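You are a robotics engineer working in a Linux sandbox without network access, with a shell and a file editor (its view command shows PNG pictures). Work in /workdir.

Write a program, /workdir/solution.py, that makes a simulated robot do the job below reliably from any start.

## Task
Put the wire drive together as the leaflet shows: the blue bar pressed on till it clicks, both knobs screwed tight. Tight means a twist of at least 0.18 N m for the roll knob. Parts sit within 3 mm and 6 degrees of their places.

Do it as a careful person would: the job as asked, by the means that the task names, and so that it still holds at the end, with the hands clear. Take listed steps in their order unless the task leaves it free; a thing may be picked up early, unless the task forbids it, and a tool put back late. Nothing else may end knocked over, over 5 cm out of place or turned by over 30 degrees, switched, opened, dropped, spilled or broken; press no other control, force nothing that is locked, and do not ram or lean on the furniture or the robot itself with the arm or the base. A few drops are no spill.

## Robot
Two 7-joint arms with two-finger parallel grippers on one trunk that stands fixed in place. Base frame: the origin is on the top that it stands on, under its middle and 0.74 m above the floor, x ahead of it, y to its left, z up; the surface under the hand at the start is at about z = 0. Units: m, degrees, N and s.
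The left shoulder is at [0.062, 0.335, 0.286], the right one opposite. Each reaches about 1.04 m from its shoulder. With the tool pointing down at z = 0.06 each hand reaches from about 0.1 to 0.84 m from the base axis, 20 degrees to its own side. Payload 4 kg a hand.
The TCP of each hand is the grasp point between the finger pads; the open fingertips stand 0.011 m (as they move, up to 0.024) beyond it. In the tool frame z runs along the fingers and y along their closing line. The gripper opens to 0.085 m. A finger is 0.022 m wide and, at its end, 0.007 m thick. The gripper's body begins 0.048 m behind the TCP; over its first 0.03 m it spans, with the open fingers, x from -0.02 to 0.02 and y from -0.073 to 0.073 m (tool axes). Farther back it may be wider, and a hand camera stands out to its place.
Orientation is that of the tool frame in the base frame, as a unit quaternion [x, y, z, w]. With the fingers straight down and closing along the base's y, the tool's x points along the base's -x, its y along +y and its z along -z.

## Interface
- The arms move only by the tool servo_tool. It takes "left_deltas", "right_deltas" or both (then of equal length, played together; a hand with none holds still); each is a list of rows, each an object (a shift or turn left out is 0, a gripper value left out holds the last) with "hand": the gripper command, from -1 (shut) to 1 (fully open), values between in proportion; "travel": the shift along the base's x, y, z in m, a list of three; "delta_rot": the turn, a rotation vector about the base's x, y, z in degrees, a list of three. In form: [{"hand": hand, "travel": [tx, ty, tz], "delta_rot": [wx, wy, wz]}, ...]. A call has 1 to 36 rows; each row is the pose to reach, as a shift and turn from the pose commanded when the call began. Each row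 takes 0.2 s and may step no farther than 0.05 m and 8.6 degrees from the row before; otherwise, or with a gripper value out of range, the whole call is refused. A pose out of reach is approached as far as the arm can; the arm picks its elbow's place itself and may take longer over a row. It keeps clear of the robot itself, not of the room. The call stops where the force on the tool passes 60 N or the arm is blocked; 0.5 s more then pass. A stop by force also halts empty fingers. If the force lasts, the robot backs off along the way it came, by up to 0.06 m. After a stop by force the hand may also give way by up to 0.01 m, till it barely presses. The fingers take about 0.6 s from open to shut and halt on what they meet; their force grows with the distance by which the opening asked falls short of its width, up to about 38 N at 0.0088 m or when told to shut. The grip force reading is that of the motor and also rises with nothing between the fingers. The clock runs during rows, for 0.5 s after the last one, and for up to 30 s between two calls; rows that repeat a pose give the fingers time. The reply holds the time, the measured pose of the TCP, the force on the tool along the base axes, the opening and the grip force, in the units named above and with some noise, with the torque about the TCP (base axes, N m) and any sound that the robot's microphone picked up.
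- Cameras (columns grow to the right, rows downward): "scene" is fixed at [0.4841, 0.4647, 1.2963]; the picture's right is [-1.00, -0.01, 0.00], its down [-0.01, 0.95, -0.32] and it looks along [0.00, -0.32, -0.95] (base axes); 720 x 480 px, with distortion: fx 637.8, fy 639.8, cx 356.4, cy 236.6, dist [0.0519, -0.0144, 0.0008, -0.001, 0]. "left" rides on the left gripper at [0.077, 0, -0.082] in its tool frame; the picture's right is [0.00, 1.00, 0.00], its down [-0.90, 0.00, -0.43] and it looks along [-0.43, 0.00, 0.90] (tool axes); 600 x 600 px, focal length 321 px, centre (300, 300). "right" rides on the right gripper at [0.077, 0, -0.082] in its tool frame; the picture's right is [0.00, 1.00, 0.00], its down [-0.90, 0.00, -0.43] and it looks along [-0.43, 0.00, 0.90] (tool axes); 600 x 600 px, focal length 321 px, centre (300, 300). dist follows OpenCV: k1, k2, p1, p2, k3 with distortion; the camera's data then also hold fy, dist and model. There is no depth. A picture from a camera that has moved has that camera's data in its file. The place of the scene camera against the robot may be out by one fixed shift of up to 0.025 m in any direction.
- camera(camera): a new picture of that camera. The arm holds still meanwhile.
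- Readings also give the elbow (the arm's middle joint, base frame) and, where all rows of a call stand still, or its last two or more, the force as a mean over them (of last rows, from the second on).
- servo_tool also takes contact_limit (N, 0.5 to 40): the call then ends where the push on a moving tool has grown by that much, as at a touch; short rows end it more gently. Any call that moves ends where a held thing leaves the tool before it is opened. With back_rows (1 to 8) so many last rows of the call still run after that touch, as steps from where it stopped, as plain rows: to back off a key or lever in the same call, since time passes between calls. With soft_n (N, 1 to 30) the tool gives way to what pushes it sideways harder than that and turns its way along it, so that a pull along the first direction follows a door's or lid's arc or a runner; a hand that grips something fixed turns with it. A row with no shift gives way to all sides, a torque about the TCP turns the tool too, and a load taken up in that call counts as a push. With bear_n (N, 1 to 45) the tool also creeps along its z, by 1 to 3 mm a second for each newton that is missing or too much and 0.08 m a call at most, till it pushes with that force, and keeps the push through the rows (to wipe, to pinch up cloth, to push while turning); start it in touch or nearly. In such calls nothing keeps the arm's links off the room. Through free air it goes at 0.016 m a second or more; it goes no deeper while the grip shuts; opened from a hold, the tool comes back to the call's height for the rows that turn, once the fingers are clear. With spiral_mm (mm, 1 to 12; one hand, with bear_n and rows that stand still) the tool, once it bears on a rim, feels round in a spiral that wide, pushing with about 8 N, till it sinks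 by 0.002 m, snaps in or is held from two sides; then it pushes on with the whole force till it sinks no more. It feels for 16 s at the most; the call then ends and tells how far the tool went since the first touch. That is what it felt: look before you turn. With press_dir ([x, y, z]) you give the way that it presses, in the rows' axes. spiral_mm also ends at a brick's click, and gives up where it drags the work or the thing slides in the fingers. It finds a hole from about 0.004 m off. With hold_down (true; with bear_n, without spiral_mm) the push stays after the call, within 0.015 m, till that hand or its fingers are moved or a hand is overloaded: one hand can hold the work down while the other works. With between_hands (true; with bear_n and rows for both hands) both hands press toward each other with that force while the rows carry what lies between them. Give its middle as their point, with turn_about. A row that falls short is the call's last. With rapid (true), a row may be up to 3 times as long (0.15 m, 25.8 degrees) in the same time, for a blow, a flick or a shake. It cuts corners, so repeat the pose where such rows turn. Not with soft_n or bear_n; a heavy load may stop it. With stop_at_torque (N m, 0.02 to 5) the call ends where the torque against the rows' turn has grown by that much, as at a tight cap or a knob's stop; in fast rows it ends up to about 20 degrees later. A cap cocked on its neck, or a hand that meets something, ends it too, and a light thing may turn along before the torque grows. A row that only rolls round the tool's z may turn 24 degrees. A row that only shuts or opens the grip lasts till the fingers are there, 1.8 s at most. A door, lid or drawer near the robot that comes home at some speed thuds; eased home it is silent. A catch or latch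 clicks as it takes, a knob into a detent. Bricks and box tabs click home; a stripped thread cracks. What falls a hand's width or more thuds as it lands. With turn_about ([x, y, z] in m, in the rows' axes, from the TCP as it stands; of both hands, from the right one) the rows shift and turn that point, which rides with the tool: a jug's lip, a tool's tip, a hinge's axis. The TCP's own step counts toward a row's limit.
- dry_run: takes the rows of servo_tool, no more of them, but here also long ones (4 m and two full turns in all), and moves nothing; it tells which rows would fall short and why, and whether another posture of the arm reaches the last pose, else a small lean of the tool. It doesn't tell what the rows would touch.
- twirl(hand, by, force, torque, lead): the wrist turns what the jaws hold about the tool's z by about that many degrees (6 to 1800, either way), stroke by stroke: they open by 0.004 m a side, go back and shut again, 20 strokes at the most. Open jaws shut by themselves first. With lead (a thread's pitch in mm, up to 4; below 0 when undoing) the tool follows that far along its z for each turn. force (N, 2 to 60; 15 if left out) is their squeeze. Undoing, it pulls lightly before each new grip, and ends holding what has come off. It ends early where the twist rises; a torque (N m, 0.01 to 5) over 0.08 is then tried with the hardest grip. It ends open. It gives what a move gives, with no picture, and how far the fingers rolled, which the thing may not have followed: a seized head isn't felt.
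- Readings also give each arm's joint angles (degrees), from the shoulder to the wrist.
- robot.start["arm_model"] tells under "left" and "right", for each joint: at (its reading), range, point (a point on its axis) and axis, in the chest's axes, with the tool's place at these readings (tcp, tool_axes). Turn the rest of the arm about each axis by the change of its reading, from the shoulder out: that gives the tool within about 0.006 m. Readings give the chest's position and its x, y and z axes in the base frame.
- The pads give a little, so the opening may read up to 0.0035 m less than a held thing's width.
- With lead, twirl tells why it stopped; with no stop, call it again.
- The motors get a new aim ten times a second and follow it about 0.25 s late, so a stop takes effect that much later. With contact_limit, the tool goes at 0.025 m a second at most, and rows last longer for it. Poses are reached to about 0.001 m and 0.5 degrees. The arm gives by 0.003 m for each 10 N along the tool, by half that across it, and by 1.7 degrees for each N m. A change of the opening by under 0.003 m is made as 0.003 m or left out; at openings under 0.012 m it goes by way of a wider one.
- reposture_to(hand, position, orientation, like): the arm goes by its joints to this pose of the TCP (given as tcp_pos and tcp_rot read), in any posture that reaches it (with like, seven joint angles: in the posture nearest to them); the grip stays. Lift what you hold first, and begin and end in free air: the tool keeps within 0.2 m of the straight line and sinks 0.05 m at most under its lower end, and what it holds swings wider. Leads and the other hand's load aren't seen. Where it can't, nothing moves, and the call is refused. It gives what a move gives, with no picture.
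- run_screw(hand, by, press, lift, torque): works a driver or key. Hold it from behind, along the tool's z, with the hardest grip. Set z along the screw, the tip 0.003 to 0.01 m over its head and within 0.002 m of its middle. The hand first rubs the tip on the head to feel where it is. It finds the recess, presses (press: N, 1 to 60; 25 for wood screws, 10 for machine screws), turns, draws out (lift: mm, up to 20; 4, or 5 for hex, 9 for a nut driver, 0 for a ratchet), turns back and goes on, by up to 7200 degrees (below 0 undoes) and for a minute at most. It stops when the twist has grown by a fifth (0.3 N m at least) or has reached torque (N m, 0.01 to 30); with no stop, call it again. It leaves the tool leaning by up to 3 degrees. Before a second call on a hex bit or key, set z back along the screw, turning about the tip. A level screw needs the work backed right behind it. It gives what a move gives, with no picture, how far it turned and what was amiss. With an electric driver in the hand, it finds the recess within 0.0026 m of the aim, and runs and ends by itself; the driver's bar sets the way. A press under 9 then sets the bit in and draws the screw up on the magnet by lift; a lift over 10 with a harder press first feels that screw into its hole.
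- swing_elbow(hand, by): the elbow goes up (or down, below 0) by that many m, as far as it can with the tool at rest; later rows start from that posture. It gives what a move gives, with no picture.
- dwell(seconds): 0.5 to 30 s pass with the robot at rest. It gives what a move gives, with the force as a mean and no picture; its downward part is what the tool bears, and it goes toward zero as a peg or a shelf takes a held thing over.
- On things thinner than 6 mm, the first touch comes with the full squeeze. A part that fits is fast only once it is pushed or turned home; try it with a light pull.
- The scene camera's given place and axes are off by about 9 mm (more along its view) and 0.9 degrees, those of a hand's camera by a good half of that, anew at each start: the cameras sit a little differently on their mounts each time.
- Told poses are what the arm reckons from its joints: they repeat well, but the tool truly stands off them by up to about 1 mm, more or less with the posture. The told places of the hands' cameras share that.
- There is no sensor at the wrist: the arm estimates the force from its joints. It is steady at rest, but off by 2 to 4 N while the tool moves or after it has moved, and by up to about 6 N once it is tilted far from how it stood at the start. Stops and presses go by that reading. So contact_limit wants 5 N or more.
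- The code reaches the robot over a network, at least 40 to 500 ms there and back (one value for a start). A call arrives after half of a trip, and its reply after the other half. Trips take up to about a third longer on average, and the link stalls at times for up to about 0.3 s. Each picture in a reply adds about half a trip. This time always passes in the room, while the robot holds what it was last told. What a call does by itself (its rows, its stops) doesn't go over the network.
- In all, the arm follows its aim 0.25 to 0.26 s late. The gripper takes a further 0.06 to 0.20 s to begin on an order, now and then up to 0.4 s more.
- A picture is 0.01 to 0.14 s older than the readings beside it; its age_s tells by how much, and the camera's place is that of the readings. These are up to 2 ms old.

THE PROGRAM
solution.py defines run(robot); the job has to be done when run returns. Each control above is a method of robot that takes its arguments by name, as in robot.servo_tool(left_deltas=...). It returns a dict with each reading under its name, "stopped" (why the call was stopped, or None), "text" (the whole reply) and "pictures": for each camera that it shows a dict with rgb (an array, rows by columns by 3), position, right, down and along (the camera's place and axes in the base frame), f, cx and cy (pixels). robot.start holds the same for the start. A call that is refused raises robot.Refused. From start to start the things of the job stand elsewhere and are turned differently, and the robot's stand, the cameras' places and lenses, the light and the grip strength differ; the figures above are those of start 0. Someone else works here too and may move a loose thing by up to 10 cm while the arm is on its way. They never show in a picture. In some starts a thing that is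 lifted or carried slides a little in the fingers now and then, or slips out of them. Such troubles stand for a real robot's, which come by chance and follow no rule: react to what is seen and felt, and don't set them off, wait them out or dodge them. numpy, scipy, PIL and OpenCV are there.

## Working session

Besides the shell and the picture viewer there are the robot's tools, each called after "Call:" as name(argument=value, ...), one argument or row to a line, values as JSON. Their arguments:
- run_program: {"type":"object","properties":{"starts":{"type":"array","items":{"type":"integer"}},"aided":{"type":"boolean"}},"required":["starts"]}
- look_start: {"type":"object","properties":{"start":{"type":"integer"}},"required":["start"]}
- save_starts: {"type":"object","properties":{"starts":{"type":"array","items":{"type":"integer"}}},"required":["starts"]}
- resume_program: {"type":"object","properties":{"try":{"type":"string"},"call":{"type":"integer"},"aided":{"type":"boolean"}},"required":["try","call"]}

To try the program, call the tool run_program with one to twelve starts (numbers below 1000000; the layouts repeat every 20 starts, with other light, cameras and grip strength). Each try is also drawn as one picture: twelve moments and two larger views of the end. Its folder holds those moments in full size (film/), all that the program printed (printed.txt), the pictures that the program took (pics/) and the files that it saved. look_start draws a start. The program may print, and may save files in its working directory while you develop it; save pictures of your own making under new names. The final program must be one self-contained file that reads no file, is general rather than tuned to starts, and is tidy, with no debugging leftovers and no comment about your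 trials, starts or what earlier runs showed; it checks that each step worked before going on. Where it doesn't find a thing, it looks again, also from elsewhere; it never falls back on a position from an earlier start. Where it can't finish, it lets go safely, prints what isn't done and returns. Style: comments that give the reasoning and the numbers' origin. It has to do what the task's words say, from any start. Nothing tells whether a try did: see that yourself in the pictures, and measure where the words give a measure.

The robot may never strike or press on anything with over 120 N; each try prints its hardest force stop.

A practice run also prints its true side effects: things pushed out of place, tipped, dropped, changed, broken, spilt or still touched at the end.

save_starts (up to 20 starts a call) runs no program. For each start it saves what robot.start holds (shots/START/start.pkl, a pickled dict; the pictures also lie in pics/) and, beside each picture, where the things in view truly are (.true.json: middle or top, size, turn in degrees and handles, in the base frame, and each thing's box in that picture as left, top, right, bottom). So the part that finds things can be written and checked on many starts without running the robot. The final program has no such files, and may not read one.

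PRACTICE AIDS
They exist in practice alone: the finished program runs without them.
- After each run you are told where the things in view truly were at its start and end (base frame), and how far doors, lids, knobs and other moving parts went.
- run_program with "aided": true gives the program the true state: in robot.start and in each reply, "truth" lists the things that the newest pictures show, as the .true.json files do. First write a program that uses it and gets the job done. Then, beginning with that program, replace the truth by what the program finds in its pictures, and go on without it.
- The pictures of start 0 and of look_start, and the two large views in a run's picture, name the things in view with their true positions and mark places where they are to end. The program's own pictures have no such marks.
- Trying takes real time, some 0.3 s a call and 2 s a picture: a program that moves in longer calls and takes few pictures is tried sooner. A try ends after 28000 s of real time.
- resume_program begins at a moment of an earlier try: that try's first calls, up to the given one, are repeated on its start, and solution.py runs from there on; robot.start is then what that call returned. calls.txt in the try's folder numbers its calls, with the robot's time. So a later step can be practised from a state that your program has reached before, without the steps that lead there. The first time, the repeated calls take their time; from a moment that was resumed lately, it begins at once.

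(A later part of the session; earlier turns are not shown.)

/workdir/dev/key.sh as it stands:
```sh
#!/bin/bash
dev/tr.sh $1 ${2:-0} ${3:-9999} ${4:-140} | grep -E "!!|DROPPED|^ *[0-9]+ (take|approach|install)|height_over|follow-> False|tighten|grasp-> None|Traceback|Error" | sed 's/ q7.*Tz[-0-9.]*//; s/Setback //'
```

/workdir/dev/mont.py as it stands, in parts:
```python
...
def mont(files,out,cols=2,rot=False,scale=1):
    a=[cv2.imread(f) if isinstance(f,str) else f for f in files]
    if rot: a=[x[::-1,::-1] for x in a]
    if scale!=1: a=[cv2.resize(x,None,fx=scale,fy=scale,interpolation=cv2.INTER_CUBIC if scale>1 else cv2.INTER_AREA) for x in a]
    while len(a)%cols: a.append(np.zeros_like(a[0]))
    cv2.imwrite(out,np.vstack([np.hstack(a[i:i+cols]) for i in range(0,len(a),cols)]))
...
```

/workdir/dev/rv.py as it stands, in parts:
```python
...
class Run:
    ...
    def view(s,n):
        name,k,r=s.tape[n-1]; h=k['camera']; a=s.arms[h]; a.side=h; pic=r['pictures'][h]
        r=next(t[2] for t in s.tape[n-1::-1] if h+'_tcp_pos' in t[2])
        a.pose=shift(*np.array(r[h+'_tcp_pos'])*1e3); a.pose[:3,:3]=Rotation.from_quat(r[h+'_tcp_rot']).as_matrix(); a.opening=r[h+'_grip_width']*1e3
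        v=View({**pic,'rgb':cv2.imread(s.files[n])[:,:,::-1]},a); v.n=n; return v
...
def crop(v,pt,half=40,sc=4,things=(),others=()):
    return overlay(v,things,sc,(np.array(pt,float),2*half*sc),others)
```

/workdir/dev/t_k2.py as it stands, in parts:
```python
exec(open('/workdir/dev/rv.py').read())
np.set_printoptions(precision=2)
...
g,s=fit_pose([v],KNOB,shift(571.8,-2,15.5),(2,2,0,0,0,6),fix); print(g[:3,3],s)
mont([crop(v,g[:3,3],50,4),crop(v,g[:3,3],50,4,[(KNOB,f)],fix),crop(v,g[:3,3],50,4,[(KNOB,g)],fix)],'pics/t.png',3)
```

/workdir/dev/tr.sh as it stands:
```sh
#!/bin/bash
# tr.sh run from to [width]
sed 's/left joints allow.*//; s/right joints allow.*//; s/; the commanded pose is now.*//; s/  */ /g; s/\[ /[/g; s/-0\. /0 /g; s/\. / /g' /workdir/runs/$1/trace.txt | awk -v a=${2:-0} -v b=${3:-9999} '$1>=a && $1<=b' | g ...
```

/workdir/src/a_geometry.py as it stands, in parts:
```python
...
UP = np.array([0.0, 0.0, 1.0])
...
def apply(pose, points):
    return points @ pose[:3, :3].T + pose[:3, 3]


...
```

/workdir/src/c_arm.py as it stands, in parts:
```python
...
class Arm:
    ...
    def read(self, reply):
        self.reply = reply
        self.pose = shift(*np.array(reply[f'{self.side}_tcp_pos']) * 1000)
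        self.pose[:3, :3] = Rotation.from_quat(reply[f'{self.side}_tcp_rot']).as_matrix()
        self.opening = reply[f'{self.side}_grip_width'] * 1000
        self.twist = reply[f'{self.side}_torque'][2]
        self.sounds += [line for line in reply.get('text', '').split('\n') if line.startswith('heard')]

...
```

Call:
run_program(
  starts=[106,108,109,110,111,113,114,115,116,117],
)

```text
start 106: the program ran to its end; ended at 436 s after 214 calls; force stops 0; side effects: none; picture: runs/020_start106/film.png
truly, at the start (base frame, m): drive roll middle [0.655, 0.116, 0.006], turned 1.0 degrees; pressure roll middle [0.57, -0.118, 0.006], turned 176.0 degrees; drive roll middle [0.262, -0.059, 0.006], turned 129.0 degrees; pressure roll middle [0.454, 0.159, 0.006], turned -44.0 degrees; wire guide middle [0.619, -0.114, 0.013], turned 63.0 degrees; roll knob middle [0.566, 0.124, 0.016], turned 12.0 degrees; roll knob middle [0.516, -0.163, 0.016], turned 156.0 degrees; keeper bar middle [0.393, -0.113, 0.008], turned 99.0 degrees; leaflet middle [0.444, -0.315, 0.133], turned 177.0 degrees
truly, at the end (base frame, m): drive roll middle [0.564, 0.019, 0.067], turned -90.0 degrees; pressure roll middle [0.564, -0.016, 0.067], turned 154.0 degrees; drive roll middle [0.496, 0.019, 0.067], turned 90.0 degrees; pressure roll middle [0.493, 0.004, 0.081], turned -102.0 degrees; wire guide middle [0.53, 0.0, 0.071], turned 180.0 degrees; roll knob middle [0.566, 0.124, 0.016], turned 12.0 degrees; roll knob middle [0.516, -0.163, 0.016], turned 156.0 degrees; keeper bar middle [0.393, -0.113, 0.008], turned 99.0 degrees; leaflet middle [0.444, -0.315, 0.133], turned 177.0 degrees
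Not done: no pressure roll was found
214 calls, 477 s; ['the fingers missed the drive roll', 'landed on the table', 'the pressure roll is not where it was', 'Unfinished no pressure roll was found']

start 108: the program ran to its end; ended at 215 s after 103 calls; force stops 0; side effects: none; picture: runs/020_start108/film.png
truly, at the start (base frame, m): drive roll middle [0.414, 0.049, 0.006], turned 150.0 degrees; pressure roll middle [0.735, -0.027, 0.006], turned -14.0 degrees; drive roll middle [0.342, 0.146, 0.006], turned -76.0 degrees; pressure roll middle [0.226, 0.132, 0.006], turned 12.0 degrees; wire guide middle [0.685, -0.044, 0.013], turned 154.0 degrees; roll knob middle [0.72, 0.079, 0.016], turned -143.0 degrees; roll knob middle [0.264, -0.075, 0.016], turned 54.0 degrees; keeper bar middle [0.358, -0.046, 0.008], turned -164.0 degrees; leaflet middle [0.527, -0.265, 0.133], turned -180.0 degrees
truly, at the end (base frame, m): drive roll middle [0.564, 0.019, 0.067], turned 90.0 degrees; pressure roll middle [0.735, -0.027, 0.006], turned -14.0 degrees; drive roll middle [0.492, 0.033, 0.076], turned -100.0 degrees; pressure roll middle [0.226, 0.132, 0.006], turned 12.0 degrees; wire guide middle [0.53, 0.0, 0.071], turned -180.0 degrees; roll knob middle [0.72, 0.079, 0.016], turned -143.0 degrees; keeper bar middle [0.358, -0.046, 0.008], turned -164.0 degrees; leaflet middle [0.527, -0.265, 0.133], turned -180.0 degrees
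Not done: collected
103 calls, 250 s; ['Unfinished collected']

start 109: the program ran to its end; ended at 411 s after 254 calls; force stops 0; side effects: none; picture: runs/020_start109/film.png
truly, at the start (base frame, m): drive roll middle [0.693, 0.01, 0.006], turned 75.0 degrees; pressure roll middle [0.572, -0.1, 0.006], turned 59.0 degrees; drive roll middle [0.372, 0.192, 0.006], turned -68.0 degrees; pressure roll middle [0.429, -0.136, 0.006], turned -72.0 degrees; wire guide middle [0.562, -0.157, 0.013], turned 127.0 degrees; roll knob middle [0.876, -0.02, 0.016], turned 102.0 degrees; roll knob middle [0.328, 0.032, 0.016], turned -150.0 degrees; keeper bar middle [0.206, -0.007, 0.008], turned -24.0 degrees; leaflet middle [0.446, -0.308, 0.133], turned 173.0 degrees
truly, at the end (base frame, m): drive roll middle [0.565, 0.035, 0.076], turned 179.0 degrees; pressure roll middle [0.572, -0.1, 0.006], turned 59.0 degrees; drive roll middle [0.372, 0.192, 0.006], turned -68.0 degrees; pressure roll middle [0.429, -0.136, 0.006], turned -72.0 degrees; wire guide middle [0.53, 0.0, 0.071], turned -180.0 degrees; roll knob middle [0.876, -0.02, 0.016], turned 102.0 degrees; roll knob middle [0.328, 0.032, 0.016], turned -150.0 degrees; keeper bar middle [0.206, -0.007, 0.008], turned -24.0 degrees; leaflet middle [0.446, -0.308, 0.133], turned 173.0 degrees
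Not done: collected
254 calls, 458 s; ['landed on the table', 'the fingers missed the drive roll', 'Unfinished collected']

start 110: the program ran to its end; ended at 853 s after 450 calls; force stops 0; side effects: none; picture: runs/020_start110/film.png
truly, at the start (base frame, m): drive roll middle [0.764, 0.059, 0.006], turned -21.0 degrees; pressure roll middle [0.748, 0.253, 0.006], turned 37.0 degrees; drive roll middle [0.513, 0.145, 0.006], turned 155.0 degrees; pressure roll middle [0.44, 0.133, 0.006], turned 131.0 degrees; wire guide middle [0.716, 0.166, 0.013], turned -98.0 degrees; roll knob middle [0.731, -0.022, 0.016], turned -95.0 degrees; roll knob middle [0.672, -0.059, 0.016], turned 138.0 degrees; keeper bar middle [0.25, 0.03, 0.008], turned -68.0 degrees; leaflet middle [0.565, -0.221, 0.133], turned -173.0 degrees
truly, at the end (base frame, m): drive roll middle [0.546, 0.069, 0.067], turned 0.0 degrees; pressure roll middle [0.546, 0.034, 0.067], turned 39.0 degrees; drive roll middle [0.614, 0.069, 0.067], turned 0.0 degrees; pressure roll middle [0.614, 0.034, 0.067], turned 133.0 degrees; wire guide middle [0.58, 0.05, 0.071], turned -179.0 degrees; roll knob middle [0.585, 0.097, 0.074], turned 170.0 degrees; roll knob middle [0.331, -0.105, 0.016], turned -91.0 degrees; keeper bar middle [0.58, 0.034, 0.082], turned 0.0 degrees; leaflet middle [0.565, -0.221, 0.133], turned -173.0 degrees
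Not done: collected
450 calls, 981 s; ['landed on the table', 'the roll knob is not where it was', 'the arm was stopped on its way', 'Unfinished collected']

start 111: the program ran to its end; ended at 108 s after 59 calls; force stops 0; side effects: none; picture: runs/020_start111/film.png
truly, at the start (base frame, m): drive roll middle [0.753, -0.03, 0.006], turned 176.0 degrees; pressure roll middle [0.831, 0.088, 0.006], turned -23.0 degrees; drive roll middle [0.222, 0.08, 0.006], turned 57.0 degrees; pressure roll middle [0.56, -0.086, 0.006], turned -92.0 degrees; wire guide middle [0.635, 0.075, 0.013], turned 5.0 degrees; roll knob middle [0.682, -0.109, 0.016], turned 33.0 degrees; roll knob middle [0.578, 0.086, 0.016], turned -135.0 degrees; keeper bar middle [0.412, 0.164, 0.008], turned 144.0 degrees; leaflet middle [0.548, -0.29, 0.133], turned 167.0 degrees
truly, at the end (base frame, m): drive roll middle [0.753, -0.03, 0.006], turned 176.0 degrees; pressure roll middle [0.831, 0.088, 0.006], turned -23.0 degrees; drive roll middle [0.222, 0.08, 0.006], turned 57.0 degrees; pressure roll middle [0.56, -0.086, 0.006], turned -92.0 degrees; wire guide middle [0.541, 0.032, 0.064], turned -24.0 degrees; roll knob middle [0.682, -0.109, 0.016], turned 33.0 degrees; roll knob middle [0.578, 0.086, 0.016], turned -135.0 degrees; keeper bar middle [0.412, 0.164, 0.008], turned 144.0 degrees; leaflet middle [0.548, -0.29, 0.133], turned 167.0 degrees
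Not done: collected
59 calls, 135 s; ['Unfinished collected']

start 113: the program ran to its end; ended at 280 s after 173 calls; force stops 0; side effects: none; picture: runs/020_start113/film.png
truly, at the start (base frame, m): drive roll middle [0.731, 0.129, 0.006], turned 50.0 degrees; pressure roll middle [0.589, 0.107, 0.006], turned -5.0 degrees; drive roll middle [0.342, -0.028, 0.006], turned -5.0 degrees; pressure roll middle [0.306, -0.15, 0.006], turned 103.0 degrees; wire guide middle [0.744, 0.019, 0.013], turned 43.0 degrees; roll knob middle [0.688, 0.22, 0.016], turned -134.0 degrees; roll knob middle [0.516, 0.255, 0.016], turned 158.0 degrees; keeper bar middle [0.26, 0.014, 0.008], turned -20.0 degrees; leaflet middle [0.612, -0.246, 0.133], turned -171.0 degrees
truly, at the end (base frame, m): drive roll middle [0.614, 0.019, 0.067], turned 0.0 degrees; pressure roll middle [0.614, -0.016, 0.067], turned -5.0 degrees; drive roll middle [0.546, 0.019, 0.067], turned 0.0 degrees; pressure roll middle [0.546, -0.016, 0.067], turned 101.0 degrees; wire guide middle [0.58, 0.0, 0.071], turned 0.0 degrees; roll knob middle [0.62, 0.034, 0.089], turned -151.0 degrees; roll knob middle [0.516, 0.255, 0.016], turned 158.0 degrees; keeper bar middle [0.58, -0.016, 0.082], turned 0.0 degrees; leaflet middle [0.612, -0.246, 0.133], turned -171.0 degrees
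Not done: collected
173 calls, 342 s; ['Unfinished collected']

start 114: the program ran to its end; ended at 431 s after 253 calls; force stops 0; side effects: none; picture: runs/020_start114/film.png
truly, at the start (base frame, m): drive roll middle [0.427, -0.066, 0.006], turned 90.0 degrees; pressure roll middle [0.391, 0.144, 0.006], turned 140.0 degrees; drive roll middle [0.341, -0.064, 0.006], turned -113.0 degrees; pressure roll middle [0.313, -0.141, 0.006], turned -167.0 degrees; wire guide middle [0.736, 0.026, 0.013], turned -152.0 degrees; roll knob middle [0.531, 0.103, 0.016], turned 167.0 degrees; roll knob middle [0.387, 0.069, 0.016], turned -148.0 degrees; keeper bar middle [0.604, -0.105, 0.008], turned 105.0 degrees; leaflet middle [0.628, -0.315, 0.133], turned -173.0 degrees
truly, at the end (base frame, m): drive roll middle [0.496, 0.019, 0.067], turned 0.0 degrees; pressure roll middle [0.564, -0.016, 0.067], turned 146.0 degrees; drive roll middle [0.564, 0.019, 0.067], turned 180.0 degrees; pressure roll middle [0.496, -0.015, 0.067], turned -167.0 degrees; wire guide middle [0.53, 0.0, 0.071], turned -180.0 degrees; roll knob middle [0.554, 0.264, 0.016], turned -159.0 degrees; roll knob middle [1.187, 0.002, 0.011], turned -3.0 degrees; keeper bar middle [0.53, -0.015, 0.082], turned 180.0 degrees; leaflet middle [0.628, -0.315, 0.133], turned -173.0 degrees
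Not done: collected
253 calls, 511 s; ['the wire guide slipped out', 'the drive roll is not where it was', 'landed on the table', 'Unfinished collected']

start 115: the program ran to its end; ended at 672 s after 354 calls; force stops 0; side effects: none; picture: runs/020_start115/film.png
truly, at the start (base frame, m): drive roll middle [0.742, 0.103, 0.006], turned -121.0 degrees; pressure roll middle [0.702, -0.006, 0.006], turned 110.0 degrees; drive roll middle [0.547, 0.114, 0.006], turned -115.0 degrees; pressure roll middle [0.309, -0.027, 0.006], turned -14.0 degrees; wire guide middle [0.689, -0.061, 0.013], turned 150.0 degrees; roll knob middle [0.739, -0.109, 0.016], turned -44.0 degrees; roll knob middle [0.539, -0.099, 0.016], turned -76.0 degrees; keeper bar middle [0.348, -0.09, 0.008], turned 9.0 degrees; leaflet middle [0.563, -0.274, 0.133], turned -176.0 degrees
truly, at the end (base frame, m): drive roll middle [0.496, 0.019, 0.067], turned 179.0 degrees; pressure roll middle [0.496, -0.016, 0.067], turned 116.0 degrees; drive roll middle [0.564, 0.019, 0.067], turned -180.0 degrees; pressure roll middle [0.564, -0.016, 0.067], turned -24.0 degrees; wire guide middle [0.53, 0.0, 0.071], turned 180.0 degrees; roll knob middle [0.739, -0.109, 0.016], turned -44.0 degrees; roll knob middle [0.539, -0.099, 0.016], turned -76.0 degrees; keeper bar middle [0.35, -0.101, 0.046], turned -60.0 degrees; leaflet middle [0.563, -0.274, 0.133], turned -176.0 degrees
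Not done: the keeper bar could not be fitted
354 calls, 749 s; ['the fingers missed the drive roll', 'landed on the table', 'the keeper bar is not where it was', 'the fingers missed the keeper bar', 'no way to take the keeper bar was found', 'Unfinished the keeper bar could not be fitted']

start 116: the program ran to its end; ended at 448 s after 247 calls; force stops 0; side effects: wd drive0 is still touched; picture: runs/020_start116/film.png
truly, at the start (base frame, m): drive roll middle [0.688, 0.099, 0.006], turned 111.0 degrees; pressure roll middle [0.813, -0.088, 0.006], turned 42.0 degrees; drive roll middle [0.451, 0.123, 0.006], turned -166.0 degrees; pressure roll middle [0.563, 0.168, 0.006], turned -51.0 degrees; wire guide middle [0.602, -0.073, 0.013], turned -142.0 degrees; roll knob middle [0.744, 0.048, 0.016], turned 106.0 degrees; roll knob middle [0.274, -0.084, 0.016], turned -55.0 degrees; keeper bar middle [0.271, 0.047, 0.008], turned -27.0 degrees; leaflet middle [0.528, -0.251, 0.133], turned 173.0 degrees
truly, at the end (base frame, m): pressure roll middle [0.813, -0.088, 0.006], turned 42.0 degrees; drive roll middle [0.564, 0.019, 0.067], turned -179.0 degrees; pressure roll middle [0.563, 0.168, 0.006], turned -51.0 degrees; wire guide middle [0.53, 0.0, 0.071], turned 180.0 degrees; roll knob middle [0.744, 0.048, 0.016], turned 106.0 degrees; roll knob middle [0.274, -0.084, 0.016], turned -55.0 degrees; keeper bar middle [0.271, 0.047, 0.008], turned -27.0 degrees; leaflet middle [0.528, -0.251, 0.133], turned 173.0 degrees
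Not done: collected
247 calls, 519 s; ['landed on the table', 'Unfinished collected']

start 117: the program ran to its end; ended at 227 s after 138 calls; force stops 0; side effects: none; picture: runs/020_start117/film.png
truly, at the start (base frame, m): drive roll middle [0.718, 0.244, 0.006], turned 159.0 degrees; pressure roll middle [0.559, 0.105, 0.006], turned 66.0 degrees; drive roll middle [0.482, -0.075, 0.006], turned 86.0 degrees; pressure roll middle [0.222, -0.125, 0.006], turned -31.0 degrees; wire guide middle [0.606, -0.086, 0.013], turned 125.0 degrees; roll knob middle [0.695, -0.114, 0.016], turned 45.0 degrees; roll knob middle [0.423, -0.109, 0.016], turned 74.0 degrees; keeper bar middle [0.34, 0.037, 0.008], turned 161.0 degrees; leaflet middle [0.469, -0.299, 0.133], turned 178.0 degrees
truly, at the end (base frame, m): drive roll middle [0.614, 0.019, 0.067], turned 90.0 degrees; pressure roll middle [0.614, -0.016, 0.067], turned 62.0 degrees; drive roll middle [0.546, 0.019, 0.067], turned 90.0 degrees; pressure roll middle [0.424, -0.015, 0.015], turned -96.0 degrees; wire guide middle [0.58, 0.0, 0.071], turned 179.0 degrees; roll knob middle [0.695, -0.114, 0.016], turned 45.0 degrees; roll knob middle [0.423, -0.109, 0.016], turned 74.0 degrees; keeper bar middle [0.34, 0.037, 0.008], turned 161.0 degrees; leaflet middle [0.469, -0.299, 0.133], turned 178.0 degrees
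Not done: collected
138 calls, 291 s; ['the drive roll is not where it was', 'the fingers missed the pressure roll', 'Unfinished collected']
```

```bash
cd /workdir && cat > dev/t_c.py <<'EOF'
exec(open('/workdir/dev/rv.py').read())
# last COLLECT of each run: its four pictures
T=[]
for d in sys.argv[2:]:
    r=Run(d); cs=[l for l in r.trace if 'COLLECT' in l]; print(d,[' '.join(c.split()) for c in cs])
    n=int(cs[-1][:4]); ns=[k for k in r.files if k>n][:4]
    for k in ns[:int(sys.argv[1])]:
        v=r.view(k); im=crop(v,apply(r.housing,50*UP),150,1); im=cv2.resize(im,(390,390),interpolation=cv2.INTER_CUBIC); cv2.putText(im,f'{d[-3:]} {k}',(3,14),0,.45,(0,255,255)); T.append(im)
mont(T,'pics/t.png',4)
EOF
python3 dev/t_c.py 2 020_start106 020_start108 020_start109 020_start110 020_start111 020_start113 020_start116 020_start117
```

```text
020_start106 ['136 COLLECT pressure roll 4']
020_start108 ['90 COLLECT drive roll 6']
020_start109 ['61 COLLECT drive roll 7', '91 COLLECT drive roll 7', '119 COLLECT drive roll 7', '147 COLLECT drive roll 7', '175 COLLECT drive roll 7', '213 COLLECT drive roll 7', '241 COLLECT drive roll 7']
020_start110 ['180 COLLECT roll knob 2', '233 COLLECT roll knob 2', '297 COLLECT roll knob 2', '332 COLLECT roll knob 2', '437 COLLECT roll knob 2']
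020_start111 ['46 COLLECT wire guide 8']
020_start113 ['160 COLLECT roll knob 2']
020_start116 ['78 COLLECT drive roll 6', '106 COLLECT drive roll 6', '137 COLLECT drive roll 6', '166 COLLECT drive roll 6', '206 COLLECT drive roll 6', '234 COLLECT drive roll 6']
020_start117 ['125 COLLECT pressure roll 4']
```

View /workdir/pics/t.png

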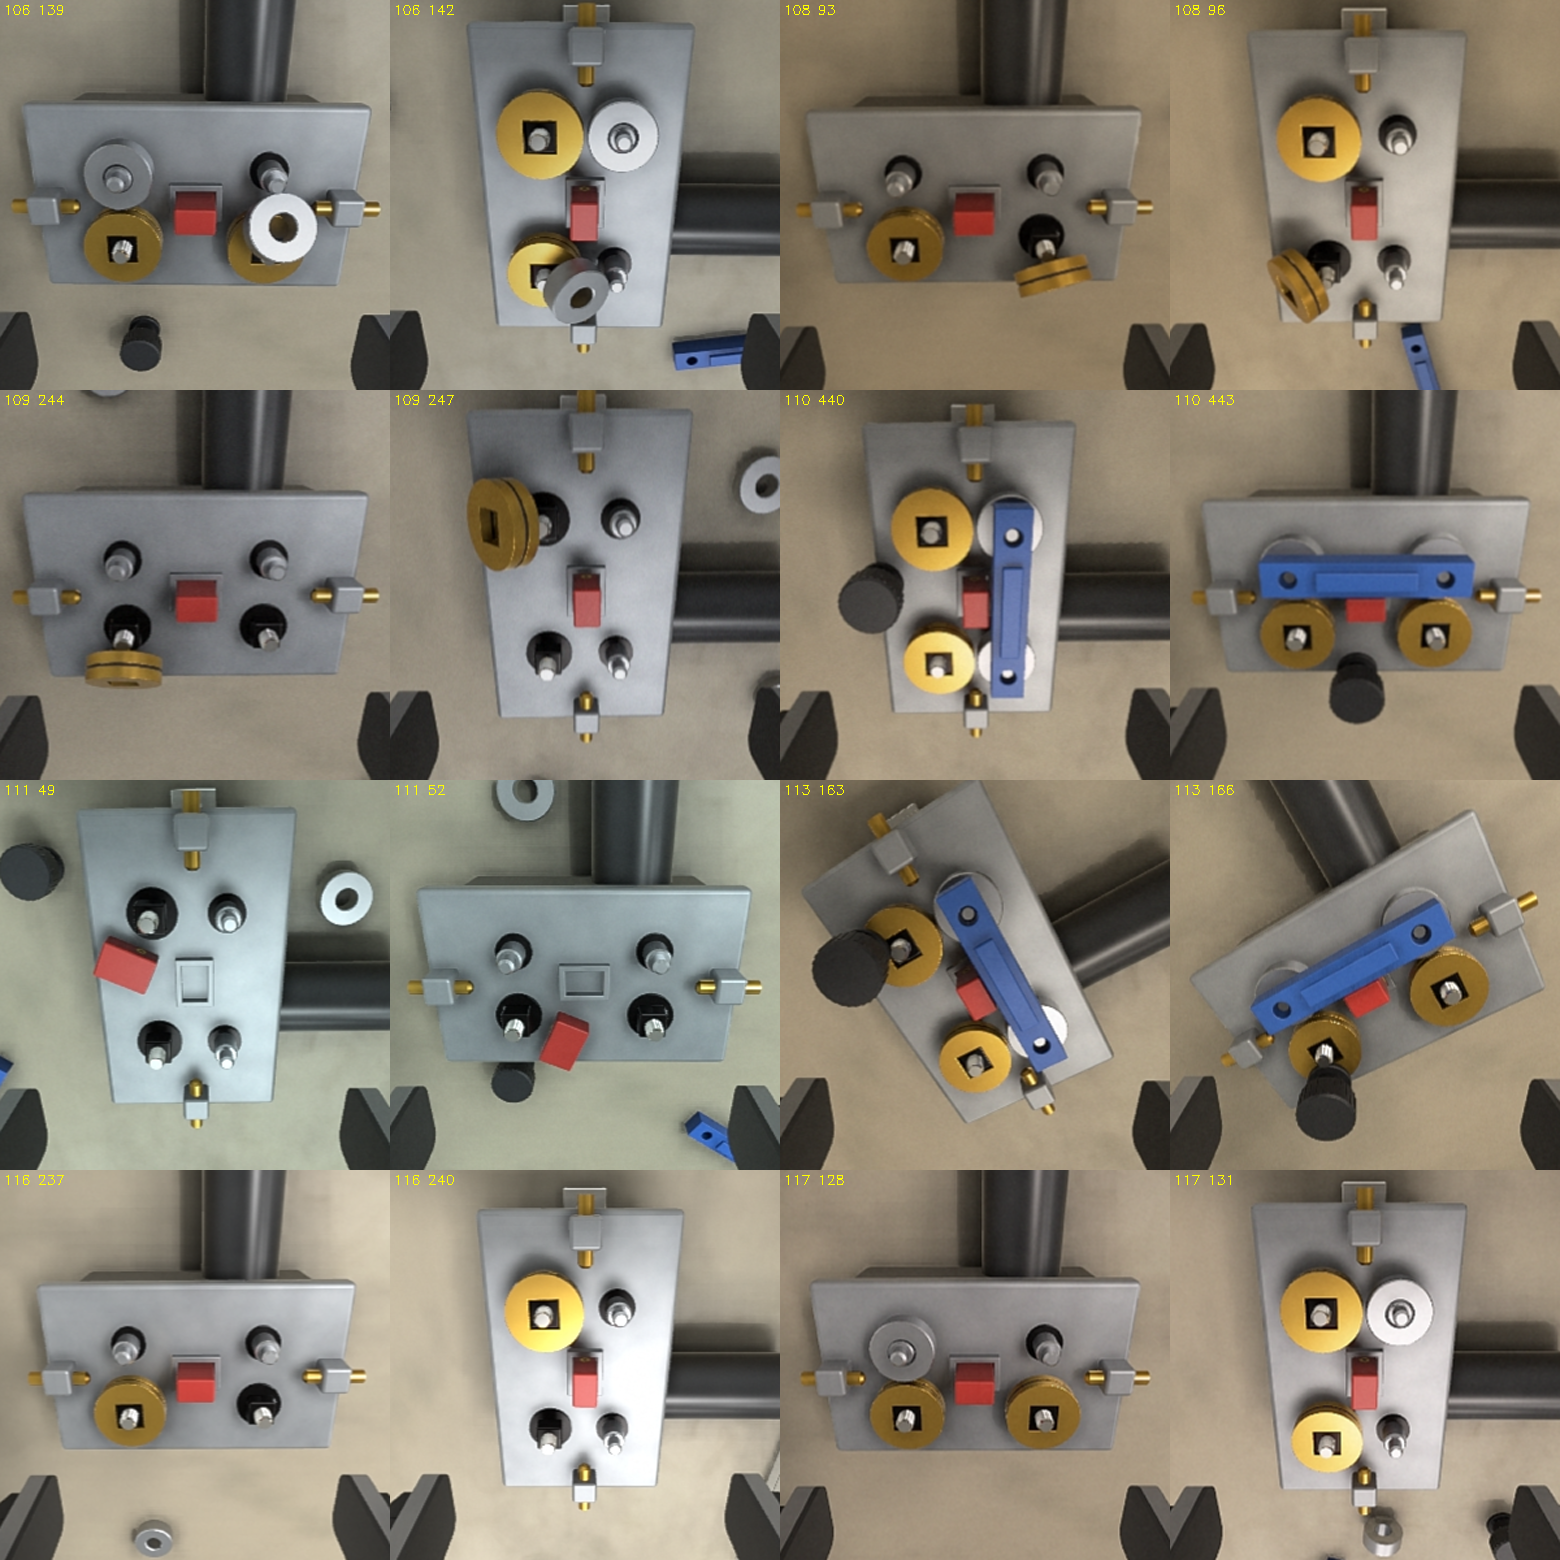

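```bash
cd /workdir && for r in 018_start0 019_start1 020_start114; do dev/tr.sh $r 0 9999 150 | grep -B4 "slipped out" | grep -v DROPPED | grep -E "follow|slipped|insert|set_down|grip" | sed 's/ q7.*Tz[-0-9.]*//' | tail -14; echo; done; dev/key.sh 020_start115 150 999 130 | head -50
```

```text
 78 set_down 
 80 follow-> False t146 T[320.5 -124.8 76.4 -14 4.5 70.1] stopped in row 12 (left hand): the held thing left the 
 80 !! Setback the drive roll slipped out
106 set_down 
108 follow-> False t192 T[278.8 41.5 75.7 15.2 1.5 95.1] stopped in row 6 (left hand): the held thing left the to
108 !! Setback the drive roll slipped out
133 insert P[563.1 -16.9 67 0 0 -0.1] T[563.1 -21.9 88.5 0 0 89.9] 
135 follow-> False t234 T[434.4 23.1 132.1 -0.1 0.6 89.9] heard: thud stopped in row 7 (left hand): the held thi
135 !! Setback the pressure roll slipped out
274 insert P[495.2 17.8 88.5 0 0 -0.1] T[495.2 17.8 116 0 0 169.9] 
276 follow-> False t642 T[464.8 48.1 127.2 -0.1 0.1 159.2] stopped in row 11 (left hand): the held thing left th
276 !! Setback the roll knob slipped out

 59 insert P[530.1 50.1 71 0 0 -0.3] T[530.1 50.1 91 0 0 179.7] 
 62 !! Setback the wire guide slipped out
157 insert P[496.2 69.4 67 0 0 -0.3] T[496.2 73.4 88.1 0 0 89.7] 
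159 follow-> False t292 T[265.5 -132.2 103.3 -0.2 0.1 91.6] stopped in row 4 (left hand): the held thing left the
159 !! Setback the drive roll slipped out
251 insert P[530 34.6 81.7 0 0 -0.3] T[552 34.5 101 0 0 179.7] 
254 !! Setback the keeper bar slipped out
289 insert P[564.2 69 88.5 0 0 -0.3] T[564.2 69 116 0 0 159.7] 
292 !! Setback the roll knob slipped out
314 insert P[564.2 69 88.5 0 0 -0.3] T[564.2 69 116 0 0 149.7] 
316 follow-> False t572 T[413.7 14.9 134 0 0 173.1] stopped in row 9 (left hand): the held thing left the tool
316 !! Setback the roll knob slipped out

 61 follow-> False t120 T[531.5 -1.4 116.5 -0.7 -0.3 91.9] stopped in row 4 (left hand): the held thing left the
 62 follow-> False t123 T[531.5 -1.8 107.9 -0.6 -0.3 91.9] stopped in row 8 (left hand): the force on the tool chan
 62 !! Setback the wire guide slipped out

156 height_over-> -0.40  
156 install keeper bar P[528.9 -15.4 81.8 0 0 -0.4] 
156 approach <keeper bar P[346 -90.2 7.8 0 0 9 ] d1.4> 
160 take <keeper bar P[346.5 -90.1 7.8 0 0 9.1] d1.4> G(T[324.7 -93.6 27.1 0 0 -170.9] w16 direct) 
166 DROPPED T[507 -15.2 131.5 0.3 -0.1 179.4]
181 !! landed on the table
182 height_over-> None  
182 approach <keeper bar P[411.7 -66.2 8 -79.3 -50.6 50.6] d1.0> 
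186 take <keeper bar P[412.7 -67.8 8 -79.2 -50.7 50.7] d1.2> G(T[408.8 -76.1 27.7 40.9 -18.8 -114.7] w16 stage) 
192 follow-> False t366 T[382.3 -57.3 56.4 -42.3 15.5 -109.6] stopped in row 18 (left hand): 
195 approach <keeper bar P[375 -75 46 -116.4 20.5 116.4] d0.0> 
199 !! the keeper bar is not where it was
203 approach <keeper bar P[376.2 -77.1 46 116.3 -20.7 116.3] d0.8> 
208 take <keeper bar P[373.5 -76 46 -117.4 18.8 117.4] d1.2> G(T[352.7 -69.2 53.5 -17.2 -52.2 -18.2] w16 stage) 
214 follow-> False t423 T[367.7 -77.1 31.5 2.3 -35.1 179.2] stopped in row 17 (left hand): 
217 approach <keeper bar P[373.1 -75.8 7.8 0 0 -0.4] d1.4> 
220 take <keeper bar P[373.4 -76 7.8 0 0 -0.3] d1.4> G(T[351.4 -75.9 27.1 0 0 179.7] w16 direct) 
226 DROPPED T[480.8 -25.8 131.4 0.3 0.3 179.8]
241 !! landed on the table
242 height_over-> None  
242 approach <keeper bar P[358.7 -31.6 7.9 89 15.9 15.9] d0.7> 
247 take <keeper bar P[357.3 -33.4 8 89.1 15.1 15.1] d1.1> G(T[348.6 -36.4 27.7 14.8 -42.5 19.3] w16 stage) 
253 follow-> False t501 T[354.9 -78.2 58.7 7.8 -44.3 -170.3] stopped in row 18 (left hand)
256 approach <keeper bar P[373.2 -75.5 46 -73 66.8 73 ] d1.1> 
259 !! the keeper bar is not where it was
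263 approach <keeper bar P[373.6 -77.4 46 75.3 -65.2 75.3] d1.1> 
272 take <keeper bar P[380.3 -114.9 8 -65.3 -75.2 75.2] d0.9> G(T[379 -105.8 27.7 -44.6 -6.3 -81.9] w16 stage) 
280 follow-> False t554 T[307.2 -151.9 98.1 35.6 -27.3 -131.6] 
305 approach <keeper bar P[352 -135.1 7.9 -86.7 -28.5 28.5] d0.9> 
308 take <keeper bar P[353.2 -135.2 7.9 -86.6 -28.7 28.7] d1.4> G(T[360.6 -129.7 27.7 -26.8 36.1 36.6] w16 stage) 
316 follow-> False t610 T[295.7 -132.2 97 22.5 -39 30.1] 
317 approach <keeper bar P[382.9 -85.3 8 -88.3 -20.3 20.3] d0.9> 
320 take <keeper bar P[398.9 -86.6 8 89 15.9 15.9] d0.8> G(T[390.3 -89.7 27.7 15.6 -42.2 20.3] w16 stage) 
321 follow-> False t619 T[372.9 -97.4 51.6 15.5 -42.1 20.4] stopped in row 14 (left hand): t
321 !! the fingers missed the keeper bar
325 approach <keeper bar P[398.9 -86.6 8 89 15.9 15.9] d0.8> 
328 !! no way to take the keeper bar was found
332 approach <keeper bar P[350.2 -101 46 -90.3 52.8 90.3] d1.3> 
332 !! no way to take the keeper bar was found
335 approach <keeper bar P[351.2 -103.2 46 90.2 -52.9 90.2] d1.3> 
338 !! no way to take the keeper bar was found
342 approach <keeper bar P[349.7 -101.1 46 -92.8 50.3 92.8] d1.1> 
342 !! no way to take the keeper bar was found
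345 approach <keeper bar P[349.7 -101 46 -92.7 50.4 92.7] d1.1> 
345 !! no way to take the keeper bar was found
348 approach <keeper bar P[350.1 -101.2 46 -92.8 50.3 92.8] d1.1> 
348 !! no way to take the keeper bar was found
351 approach <keeper bar P[349.9 -101.1 46 -92.8 50.4 92.8] d1.1> 
351 !! no way to take the keeper bar was found
354 !! Unfinished the keeper bar could not be fitted
```

```bash
cd /workdir && dev/tr.sh 020_start115 247 333 175 | sed 's/ F\[.*Tz[-0-9.]*//' | cut -c1-190
```

```text
247 update-> [<keeper bar P[357.3 -33.4 8 89.1 15.1 15.1] d1.1>] 
247 resting_place-> T[280.5 -128.4 55.2 7.8 -44.3 -170 ]  
247 grasp-> G(T[348.6 -36.4 27.7 14.8 -42.5 19.3] w16 stage)  
247 -> [<keeper bar P[357.3 -33.4 8 89.1 15.1 15.1] d1.1>, G(T[348.6 -36.4 27.7 14.8 -42.5 19.3] w16 stage)] 
247 take <keeper bar P[357.3 -33.4 8 89.1 15.1 15.1] d1.1> G(T[348.6 -36.4 27.7 14.8 -42.5 19.3] w16 stage) 
248 follow-> True t488 T[348.4 -36.7 27.9 14.9 -42.6 18.9] q7 20 w25.6 
250 fit P[358.6 -32.7 8.2 89.1 14.9 14.9] moved [1.21, 0.89, 0.25] [0 -0.3 0 ] s0.76
250 -> None L([6.34, 0.45, 21.72] [-84.7 35.4 35.3] w16.0 s0.76) 
250 set_down 
250 resting_place-> T[355.4 -77.9 57 7.6 -44.1 -170.2]  
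252 follow-> True t497 T[355.2 -77.9 101.9 7.7 -44.3 -170.2] q7 -139 w16.0 
253 follow-> False t501 T[354.9 -78.2 58.7 7.8 -44.3 -170.3] q7 -145 w16.0 stopped in row 18 (left hand): the force on the tool changed by as much as
255 follow-> True t505 T[306.3 -86.5 108.1 7.6 -44.3 -170.3] q7 -140 w25.6 
256 update-> [<keeper bar P[373.2 -75.5 46 -73 66.8 73 ] d1.1>] 
256 find keeper bar 
256 resting_place-> T[293 -127.6 29.7 12 -32.9 -160 ]  
256 grasp-> G(T[371.3 -53.6 53.5 -54.8 -4.8 -85 ] w16 stage)  
256 -> <keeper bar P[373.2 -75.5 46 -73 66.8 73 ] d1.1> 
256 approach <keeper bar P[373.2 -75.5 46 -73 66.8 73 ] d1.1> 
256 resting_place-> T[293 -127.6 29.7 12 -32.9 -160 ]  
256 grasp-> G(T[371.3 -53.6 53.5 -54.8 -4.8 -85 ] w16 stage)  
258 follow-> True t514 T[366.7 3.7 93.1 -54.8 -4.7 -85 ] q7 -7 w25.6 
259 update-> [] 
259 !! Setback the keeper bar is not where it was
259 recover keeper bar P[528.9 -15.4 81.8 0 0 -0.4] 
260 follow-> True t517 T[367.1 3.8 143.6 -54.8 -4.7 -85 ] q7 -16 w25.6 
260 look_at [366.7 3.7 0 ] 150 
262 follow-> True t521 T[366.4 3.8 150.4 -0.2 -0.2 -149.9] q7 -50 w25.6 
263 update-> [<keeper bar P[373.6 -77.4 46 75.3 -65.2 75.3] d1.1>] 
263 -> [<keeper bar P[373.6 -77.4 46 75.3 -65.2 75.3] d1.1>] 
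263 find keeper bar 
263 resting_place-> T[300 -125 59 0 0 150.]  
263 grasp-> G(T[373.6 -77.4 59 0 0 -171.7] w16 stage)  
263 -> <keeper bar P[373.6 -77.4 46 75.3 -65.2 75.3] d1.1> 
263 approach <keeper bar P[373.6 -77.4 46 75.3 -65.2 75.3] d1.1> 
263 resting_place-> T[300 -125 59 0 0 150.]  
263 grasp-> G(T[373.6 -77.4 59 0 0 -171.7] w16 stage)  
265 follow-> True t525 T[373 -77.4 128.5 0.4 -0.2 -171.9] q7 -38 w25.6 
266 update-> [<keeper bar P[373.7 -75.1 46 -77 64 77 ] d1.1>, <pressure roll P[74.4 -469 6 0 0 0 ] d0.1>] 
266 resting_place-> T[291.4 -128.1 28.2 15.4 -42.3 -160 ]  
266 grasp-> G(T[369.9 -55 55.2 -44.2 -8.2 -79.4] w16 stage)  
268 follow-> True t531 T[361.1 -6 105.1 -44.4 -8.5 -79.5] q7 -19 w25.6 
269 update-> [<keeper bar P[382.5 -114 7.9 65.6 74.7 74.7] d0.9>] 
269 resting_place-> T[312.7 -109.8 55.2 -34.5 28.9 50 ]  
269 grasp-> G(T[381.3 -104.9 27.7 -44.6 -5.8 -82.6] w16 stage)  
271 follow-> True t534 T[374.9 -56.4 77.1 -44.6 -5.8 -82.3] q7 -22 w25.6 
272 update-> [<keeper bar P[380.3 -114.9 8 -65.3 -75.2 75.2] d0.9>] 
272 resting_place-> T[280.5 -128.4 55.2 7.8 -44.3 -170 ]  
272 grasp-> G(T[379 -105.8 27.7 -44.6 -6.3 -81.9] w16 stage)  
272 -> [<keeper bar P[380.3 -114.9 8 -65.3 -75.2 75.2] d0.9>, G(T[379 -105.8 27.7 -44.6 -6.3 -81.9] w16 stage)] (4s cpu)
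272 take <keeper bar P[380.3 -114.9 8 -65.3 -75.2 75.2] d0.9> G(T[379 -105.8 27.7 -44.6 -6.3 -81.9] w16 stage) 
273 follow-> True t540 T[379.4 -106.2 30.5 -44.7 -6.3 -82.2] q7 -20 w25.6 
275 fit P[382.3 -113.6 7.9 -63.9 -77 77 ] moved [1.87, 1.23, -0.04] [0 -2.5 0 ] s0.57
275 -> None L([10.4, 2.02, 21.45] [-44.8 -102.3 -100.7] w14.0 s0.57) 
275 set_down 
275 resting_place-> T[334.2 -116.1 54 35.6 -27.3 -131.4]  
277 follow-> True t547 T[334.2 -115.6 96.3 35.8 -27.3 -131 ] q7 -107 w14.0 
278 follow-> True t551 T[334.1 -116.2 53.1 35.6 -27.3 -131.6] q7 -108 w14.0 
280 follow-> False t554 T[307.2 -151.9 98.1 35.6 -27.3 -131.6] q7 -110 w24.5 
281 update-> [] 
281 find keeper bar 
281 look_at [500 0 0.] 200 
283 follow-> True t558 T[499.8 -0.1 200.1 0 -0.1 -150 ] q7 -48 w24.5 
284 update-> [<roll knob P[538.2 -98.6 15.5 0 0 0 ] d0.8>] 
284 -> [<roll knob P[538.2 -98.6 15.5 0 0 0 ] d0.8>] 
284 look_at [700 0 0.] 200 
286 follow-> True t561 T[639.7 32.2 187.8 -9.4 -17.5 -150.2] q7 -34 w24.5 
287 update-> [] 
287 -> [] 
287 look_at [500 200 0.] 200 
289 follow-> True t565 T[499.6 199.3 199.9 -0.1 0 -149.7] q7 -27 w24.5 
290 update-> [] 
290 -> [] 
290 look_at [700 200 0.] 200 
292 follow-> True t568 T[700 200.4 199.5 0 0.1 -149.7] q7 -29 w24.5 
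293 update-> [] 
293 -> [] 
293 look_at [500 -200 0.] 200 
293 -> [] 
293 look_at [900 200 0.] 200 
295 follow-> True t571 T[832.2 211 188 -3 -19.6 -150.3] q7 -28 w24.5 
296 update-> [] 
296 -> [] 
296 look_at [900 0 0.] 200 
298 follow-> True t574 T[781.1 47.3 153.8 -14.8 -37.4 -149.9] q7 -13 w24.5 
299 update-> [] 
299 -> [] 
299 look_at [700 -200 0.] 200 
299 -> [] 
299 look_at [900 -200 0.] 200 
301 follow-> True t577 T[790.9 -130.8 152.7 -21.4 -33.9 -149.9] q7 -38 w24.5 
302 update-> [] 
302 -> [] 
302 look_at [700 -400 0.] 200 
302 -> [] 
302 look_at [300 0 0.] 200 
304 follow-> True t582 T[300.5 0.6 200.3 -0.3 0.3 -150.3] q7 -60 w24.5 
305 update-> [<keeper bar P[352 -135.1 7.9 -86.7 -28.5 28.5] d0.9>] 
305 -> [<keeper bar P[352 -135.1 7.9 -86.7 -28.5 28.5] d0.9>] 
305 resting_place-> T[230.5 -153.4 55.2 7.8 -44.3 10 ]  
305 grasp-> G(T[359.4 -129.6 27.7 -26.7 36.2 36.5] w16 stage)  
305 -> <keeper bar P[352 -135.1 7.9 -86.7 -28.5 28.5] d0.9> (7s cpu)
305 approach <keeper bar P[352 -135.1 7.9 -86.7 -28.5 28.5] d0.9> 
305 resting_place-> T[230.5 -153.4 55.2 7.8 -44.3 10 ]  
305 grasp-> G(T[359.4 -129.6 27.7 -26.7 36.2 36.5] w16 stage)  
307 follow-> True t590 T[399.1 -100 77.2 -26.9 36.2 36.8] q7 129 w24.5 
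308 update-> [<keeper bar P[353.2 -135.2 7.9 -86.6 -28.7 28.7] d1.4>] 
308 resting_place-> T[230.5 -153.4 55.2 7.8 -44.3 10 ]  
308 grasp-> G(T[360.6 -129.7 27.7 -26.8 36.1 36.6] w16 stage)  
308 -> [<keeper bar P[353.2 -135.2 7.9 -86.6 -28.7 28.7] d1.4>, G(T[360.6 -129.7 27.7 -26.8 36.1 36.6] w16 stage)] 
308 take <keeper bar P[353.2 -135.2 7.9 -86.6 -28.7 28.7] d1.4> G(T[360.6 -129.7 27.7 -26.8 36.1 36.6] w16 stage) 
309 follow-> True t596 T[361 -130.5 27.4 -27 36.1 36.9] q7 130 w24.5 
311 fit P[353.5 -135 7.9 -86.6 -28.8 28.8] moved [-0.21, 0.92, -0.02] [0 -0.2 0 ] s0.96
311 -> None L([-7.61, 0.86, 19.96] [85 -35.3 35.2] w16.0 s0.96) 
311 set_down 
311 resting_place-> T[333.6 -110.5 54.8 22.6 -38.8 30.1]  
313 follow-> True t602 T[333.8 -110.2 99.8 22.7 -38.5 30 ] q7 64 w16.0 
314 follow-> True t606 T[333.4 -110.7 54.8 22.7 -39 30.1] q7 60 w16.0 
316 follow-> False t610 T[295.7 -132.2 97 22.5 -39 30.1] q7 50 w25.6 
317 update-> [<keeper bar P[382.9 -85.3 8 -88.3 -20.3 20.3] d0.9>] 
317 find keeper bar 
317 resting_place-> T[267.1 -140.1 55.2 -22.5 39 30 ]  
317 grasp-> G(T[374.6 -89.3 27.7 19.7 -40.5 25.9] w16 stage)  
317 -> <keeper bar P[382.9 -85.3 8 -88.3 -20.3 20.3] d0.9> 
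317 approach <keeper bar P[382.9 -85.3 8 -88.3 -20.3 20.3] d0.9> 
317 resting_place-> T[267.1 -140.1 55.2 -22.5 39 30 ]  
317 grasp-> G(T[374.6 -89.3 27.7 19.7 -40.5 25.9] w16 stage)  
319 follow-> True t614 T[329.9 -110.7 77.2 19.5 -40.5 25.8] q7 49 w25.6 
320 update-> [<keeper bar P[398.9 -86.6 8 89 15.9 15.9] d0.8>] 
320 resting_place-> T[280.5 -128.4 55.2 7.8 -44.3 -170 ]  
320 grasp-> G(T[390.3 -89.7 27.7 15.6 -42.2 20.3] w16 stage)  
320 -> [<keeper bar P[398.9 -86.6 8 89 15.9 15.9] d0.8>, G(T[390.3 -89.7 27.7 15.6 -42.2 20.3] w16 stage)] 
320 take <keeper bar P[398.9 -86.6 8 89 15.9 15.9] d0.8> G(T[390.3 -89.7 27.7 15.6 -42.2 20.3] w16 stage) 
321 follow-> False t619 T[372.9 -97.4 51.6 15.5 -42.1 20.4] q7 48 w25.6 stopped in row 14 (left hand): the force on the tool changed by as much as wa
321 !! Setback the fingers missed the keeper bar
321 recover keeper bar P[528.9 -15.4 81.8 0 0 -0.4] 
322 follow-> True t621 T[373.4 -97.9 100.8 15.6 -42.2 20.5] q7 52 w25.6 
322 look_at [372.9 -97.4 0 ] 150 
324 follow-> True t624 T[372.3 -97.2 150.1 0 0.1 29.8] q7 90 w25.6 
325 update-> [<keeper bar P[349.8 -101.6 46 -87.5 55.4 87.5] d1.0>] 
325 -> [<keeper bar P[349.8 -101.6 46 -87.5 55.4 87.5] d1.0>] 
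325 find keeper bar 
325 resting_place-> T[234.6 -158.9 91.6 17.5 -30.3 30 ]  
325 grasp-> G(T[356.1 -102.4 25.8 19.1 -51.6 -159.7] w16 stage)  
325 -> <keeper bar P[398.9 -86.6 8 89 15.9 15.9] d0.8> 
325 approach <keeper bar P[398.9 -86.6 8 89 15.9 15.9] d0.8> 
325 resting_place-> T[234.6 -158.9 91.6 17.5 -30.3 30 ]  
325 grasp-> G(T[356.1 -102.4 25.8 19.1 -51.6 -159.7] w16 stage)  
327 follow-> True t635 T[302.7 -122.6 65.6 19.3 -51.6 -159.5] q7 -135 w25.6 
328 update-> [<keeper bar P[348.6 -101.6 46 -90.4 52.7 90.4] d1.2>] 
328 resting_place-> T[240 -153.6 26.5 18.8 -51.7 -160 ]  
328 grasp-> G(T[339.4 -85.4 56.6 -30.5 -17.2 -60.5] w16 stage)  
328 resting_place-> T[240 -153.6 26.5 18.8 -51.7 -160 ]  
328 grasp-> G(T[339.4 -85.4 56.6 -30.5 -17.2 -60.5] w16 stage)  
328 resting_place-> T[240 -153.6 26.5 18.8 -51.7 -160 ]  
328 grasp-> G(T[339.4 -85.4 56.6 -30.5 -17.2 -60.5] w16 stage)  
328 resting_place-> T[240 -153.6 26.5 18.8 -51.7 -160 ]  
328 grasp-> G(T[339.4 -85.4 56.6 -30.5 -17.2 -60.5] w16 stage)  
328 resting_place-> T[240 -153.6 26.5 18.8 -51.7 -160 ]  
328 grasp-> G(T[339.4 -85.4 56.6 -30.5 -17.2 -60.5] w16 stage)  
328 !! Setback no way to take the keeper bar was found
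328 recover keeper bar P[528.9 -15.4 81.8 0 0 -0.4] 
329 follow-> True t639 T[302.6 -122.4 116.4 19.1 -51.5 -159.5] q7 -131 w25.6 
329 look_at [302.7 -122.6 0 ] 150 
331 follow-> True t642 T[302.7 -123 149.5 -0.1 0 -150 ] q7 -93 w25.6 
332 update-> [<keeper bar P[350.2 -101 46 -90.3 52.8 90.3] d1.3>] 
332 -> [<keeper bar P[350.2 -101 46 -90.3 52.8 90.3] d1.3>] 
332 find keeper bar 
332 resting_place-> T[240 -153.6 26.5 18.8 -51.7 -160 ]  
332 grasp-> G(T[341 -84.7 56.6 -30.5 -17.2 -60.6] w16 stage)  
332 -> <keeper bar P[350.2 -101 46 -90.3 52.8 90.3] d1.3> 
332 approach <keeper bar P[350.2 -101 46 -90.3 52.8 90.3] d1.3> 
332 resting_place-> T[240 -153.6 26.5 18.8 -51.7 -160 ]  
332 grasp-> G(T[341 -84.7 56.6 -30.5 -17.2 -60.6] w16 stage)  
332 resting_place-> T[240 -153.6 26.5 18.8 -51.7 -160 ]  
332 grasp-> G(T[341 -84.7 56.6 -30.5 -17.2 -60.6] w16 stage)  
332 resting_place-> T[240 -153.6 26.5 18.8 -51.7 -160 ]  
332 grasp-> G(T[341 -84.7 56.6 -30.5 -17.2 -60.6] w16 stage)  
332 resting_place-> T[240 -153.6 26.5 18.8 -51.7 -160 ]  
332 grasp-> G(T[341 -84.7 56.6 -30.5 -17.2 -60.6] w16 stage)  
332 resting_place-> T[240 -153.6 26.5 18.8 -51.7 -160 ]  
332 grasp-> G(T[341 -84.7 56.6 -30.5 -17.2 -60.6] w16 stage)  
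332 resting_place-> T[240 -153.6 26.5 18.8 -51.7 -160 ]  
332 grasp-> G(T[341 -84.7 56.6 -30.5 -17.2 -60.6] w16 stage)  
332 !! Setback no way to take the keeper bar was found
332 recover keeper bar P[528.9 -15.4 81.8 0 0 -0.4] 
332 look_at [302.7 -123 0 ] 150 
```

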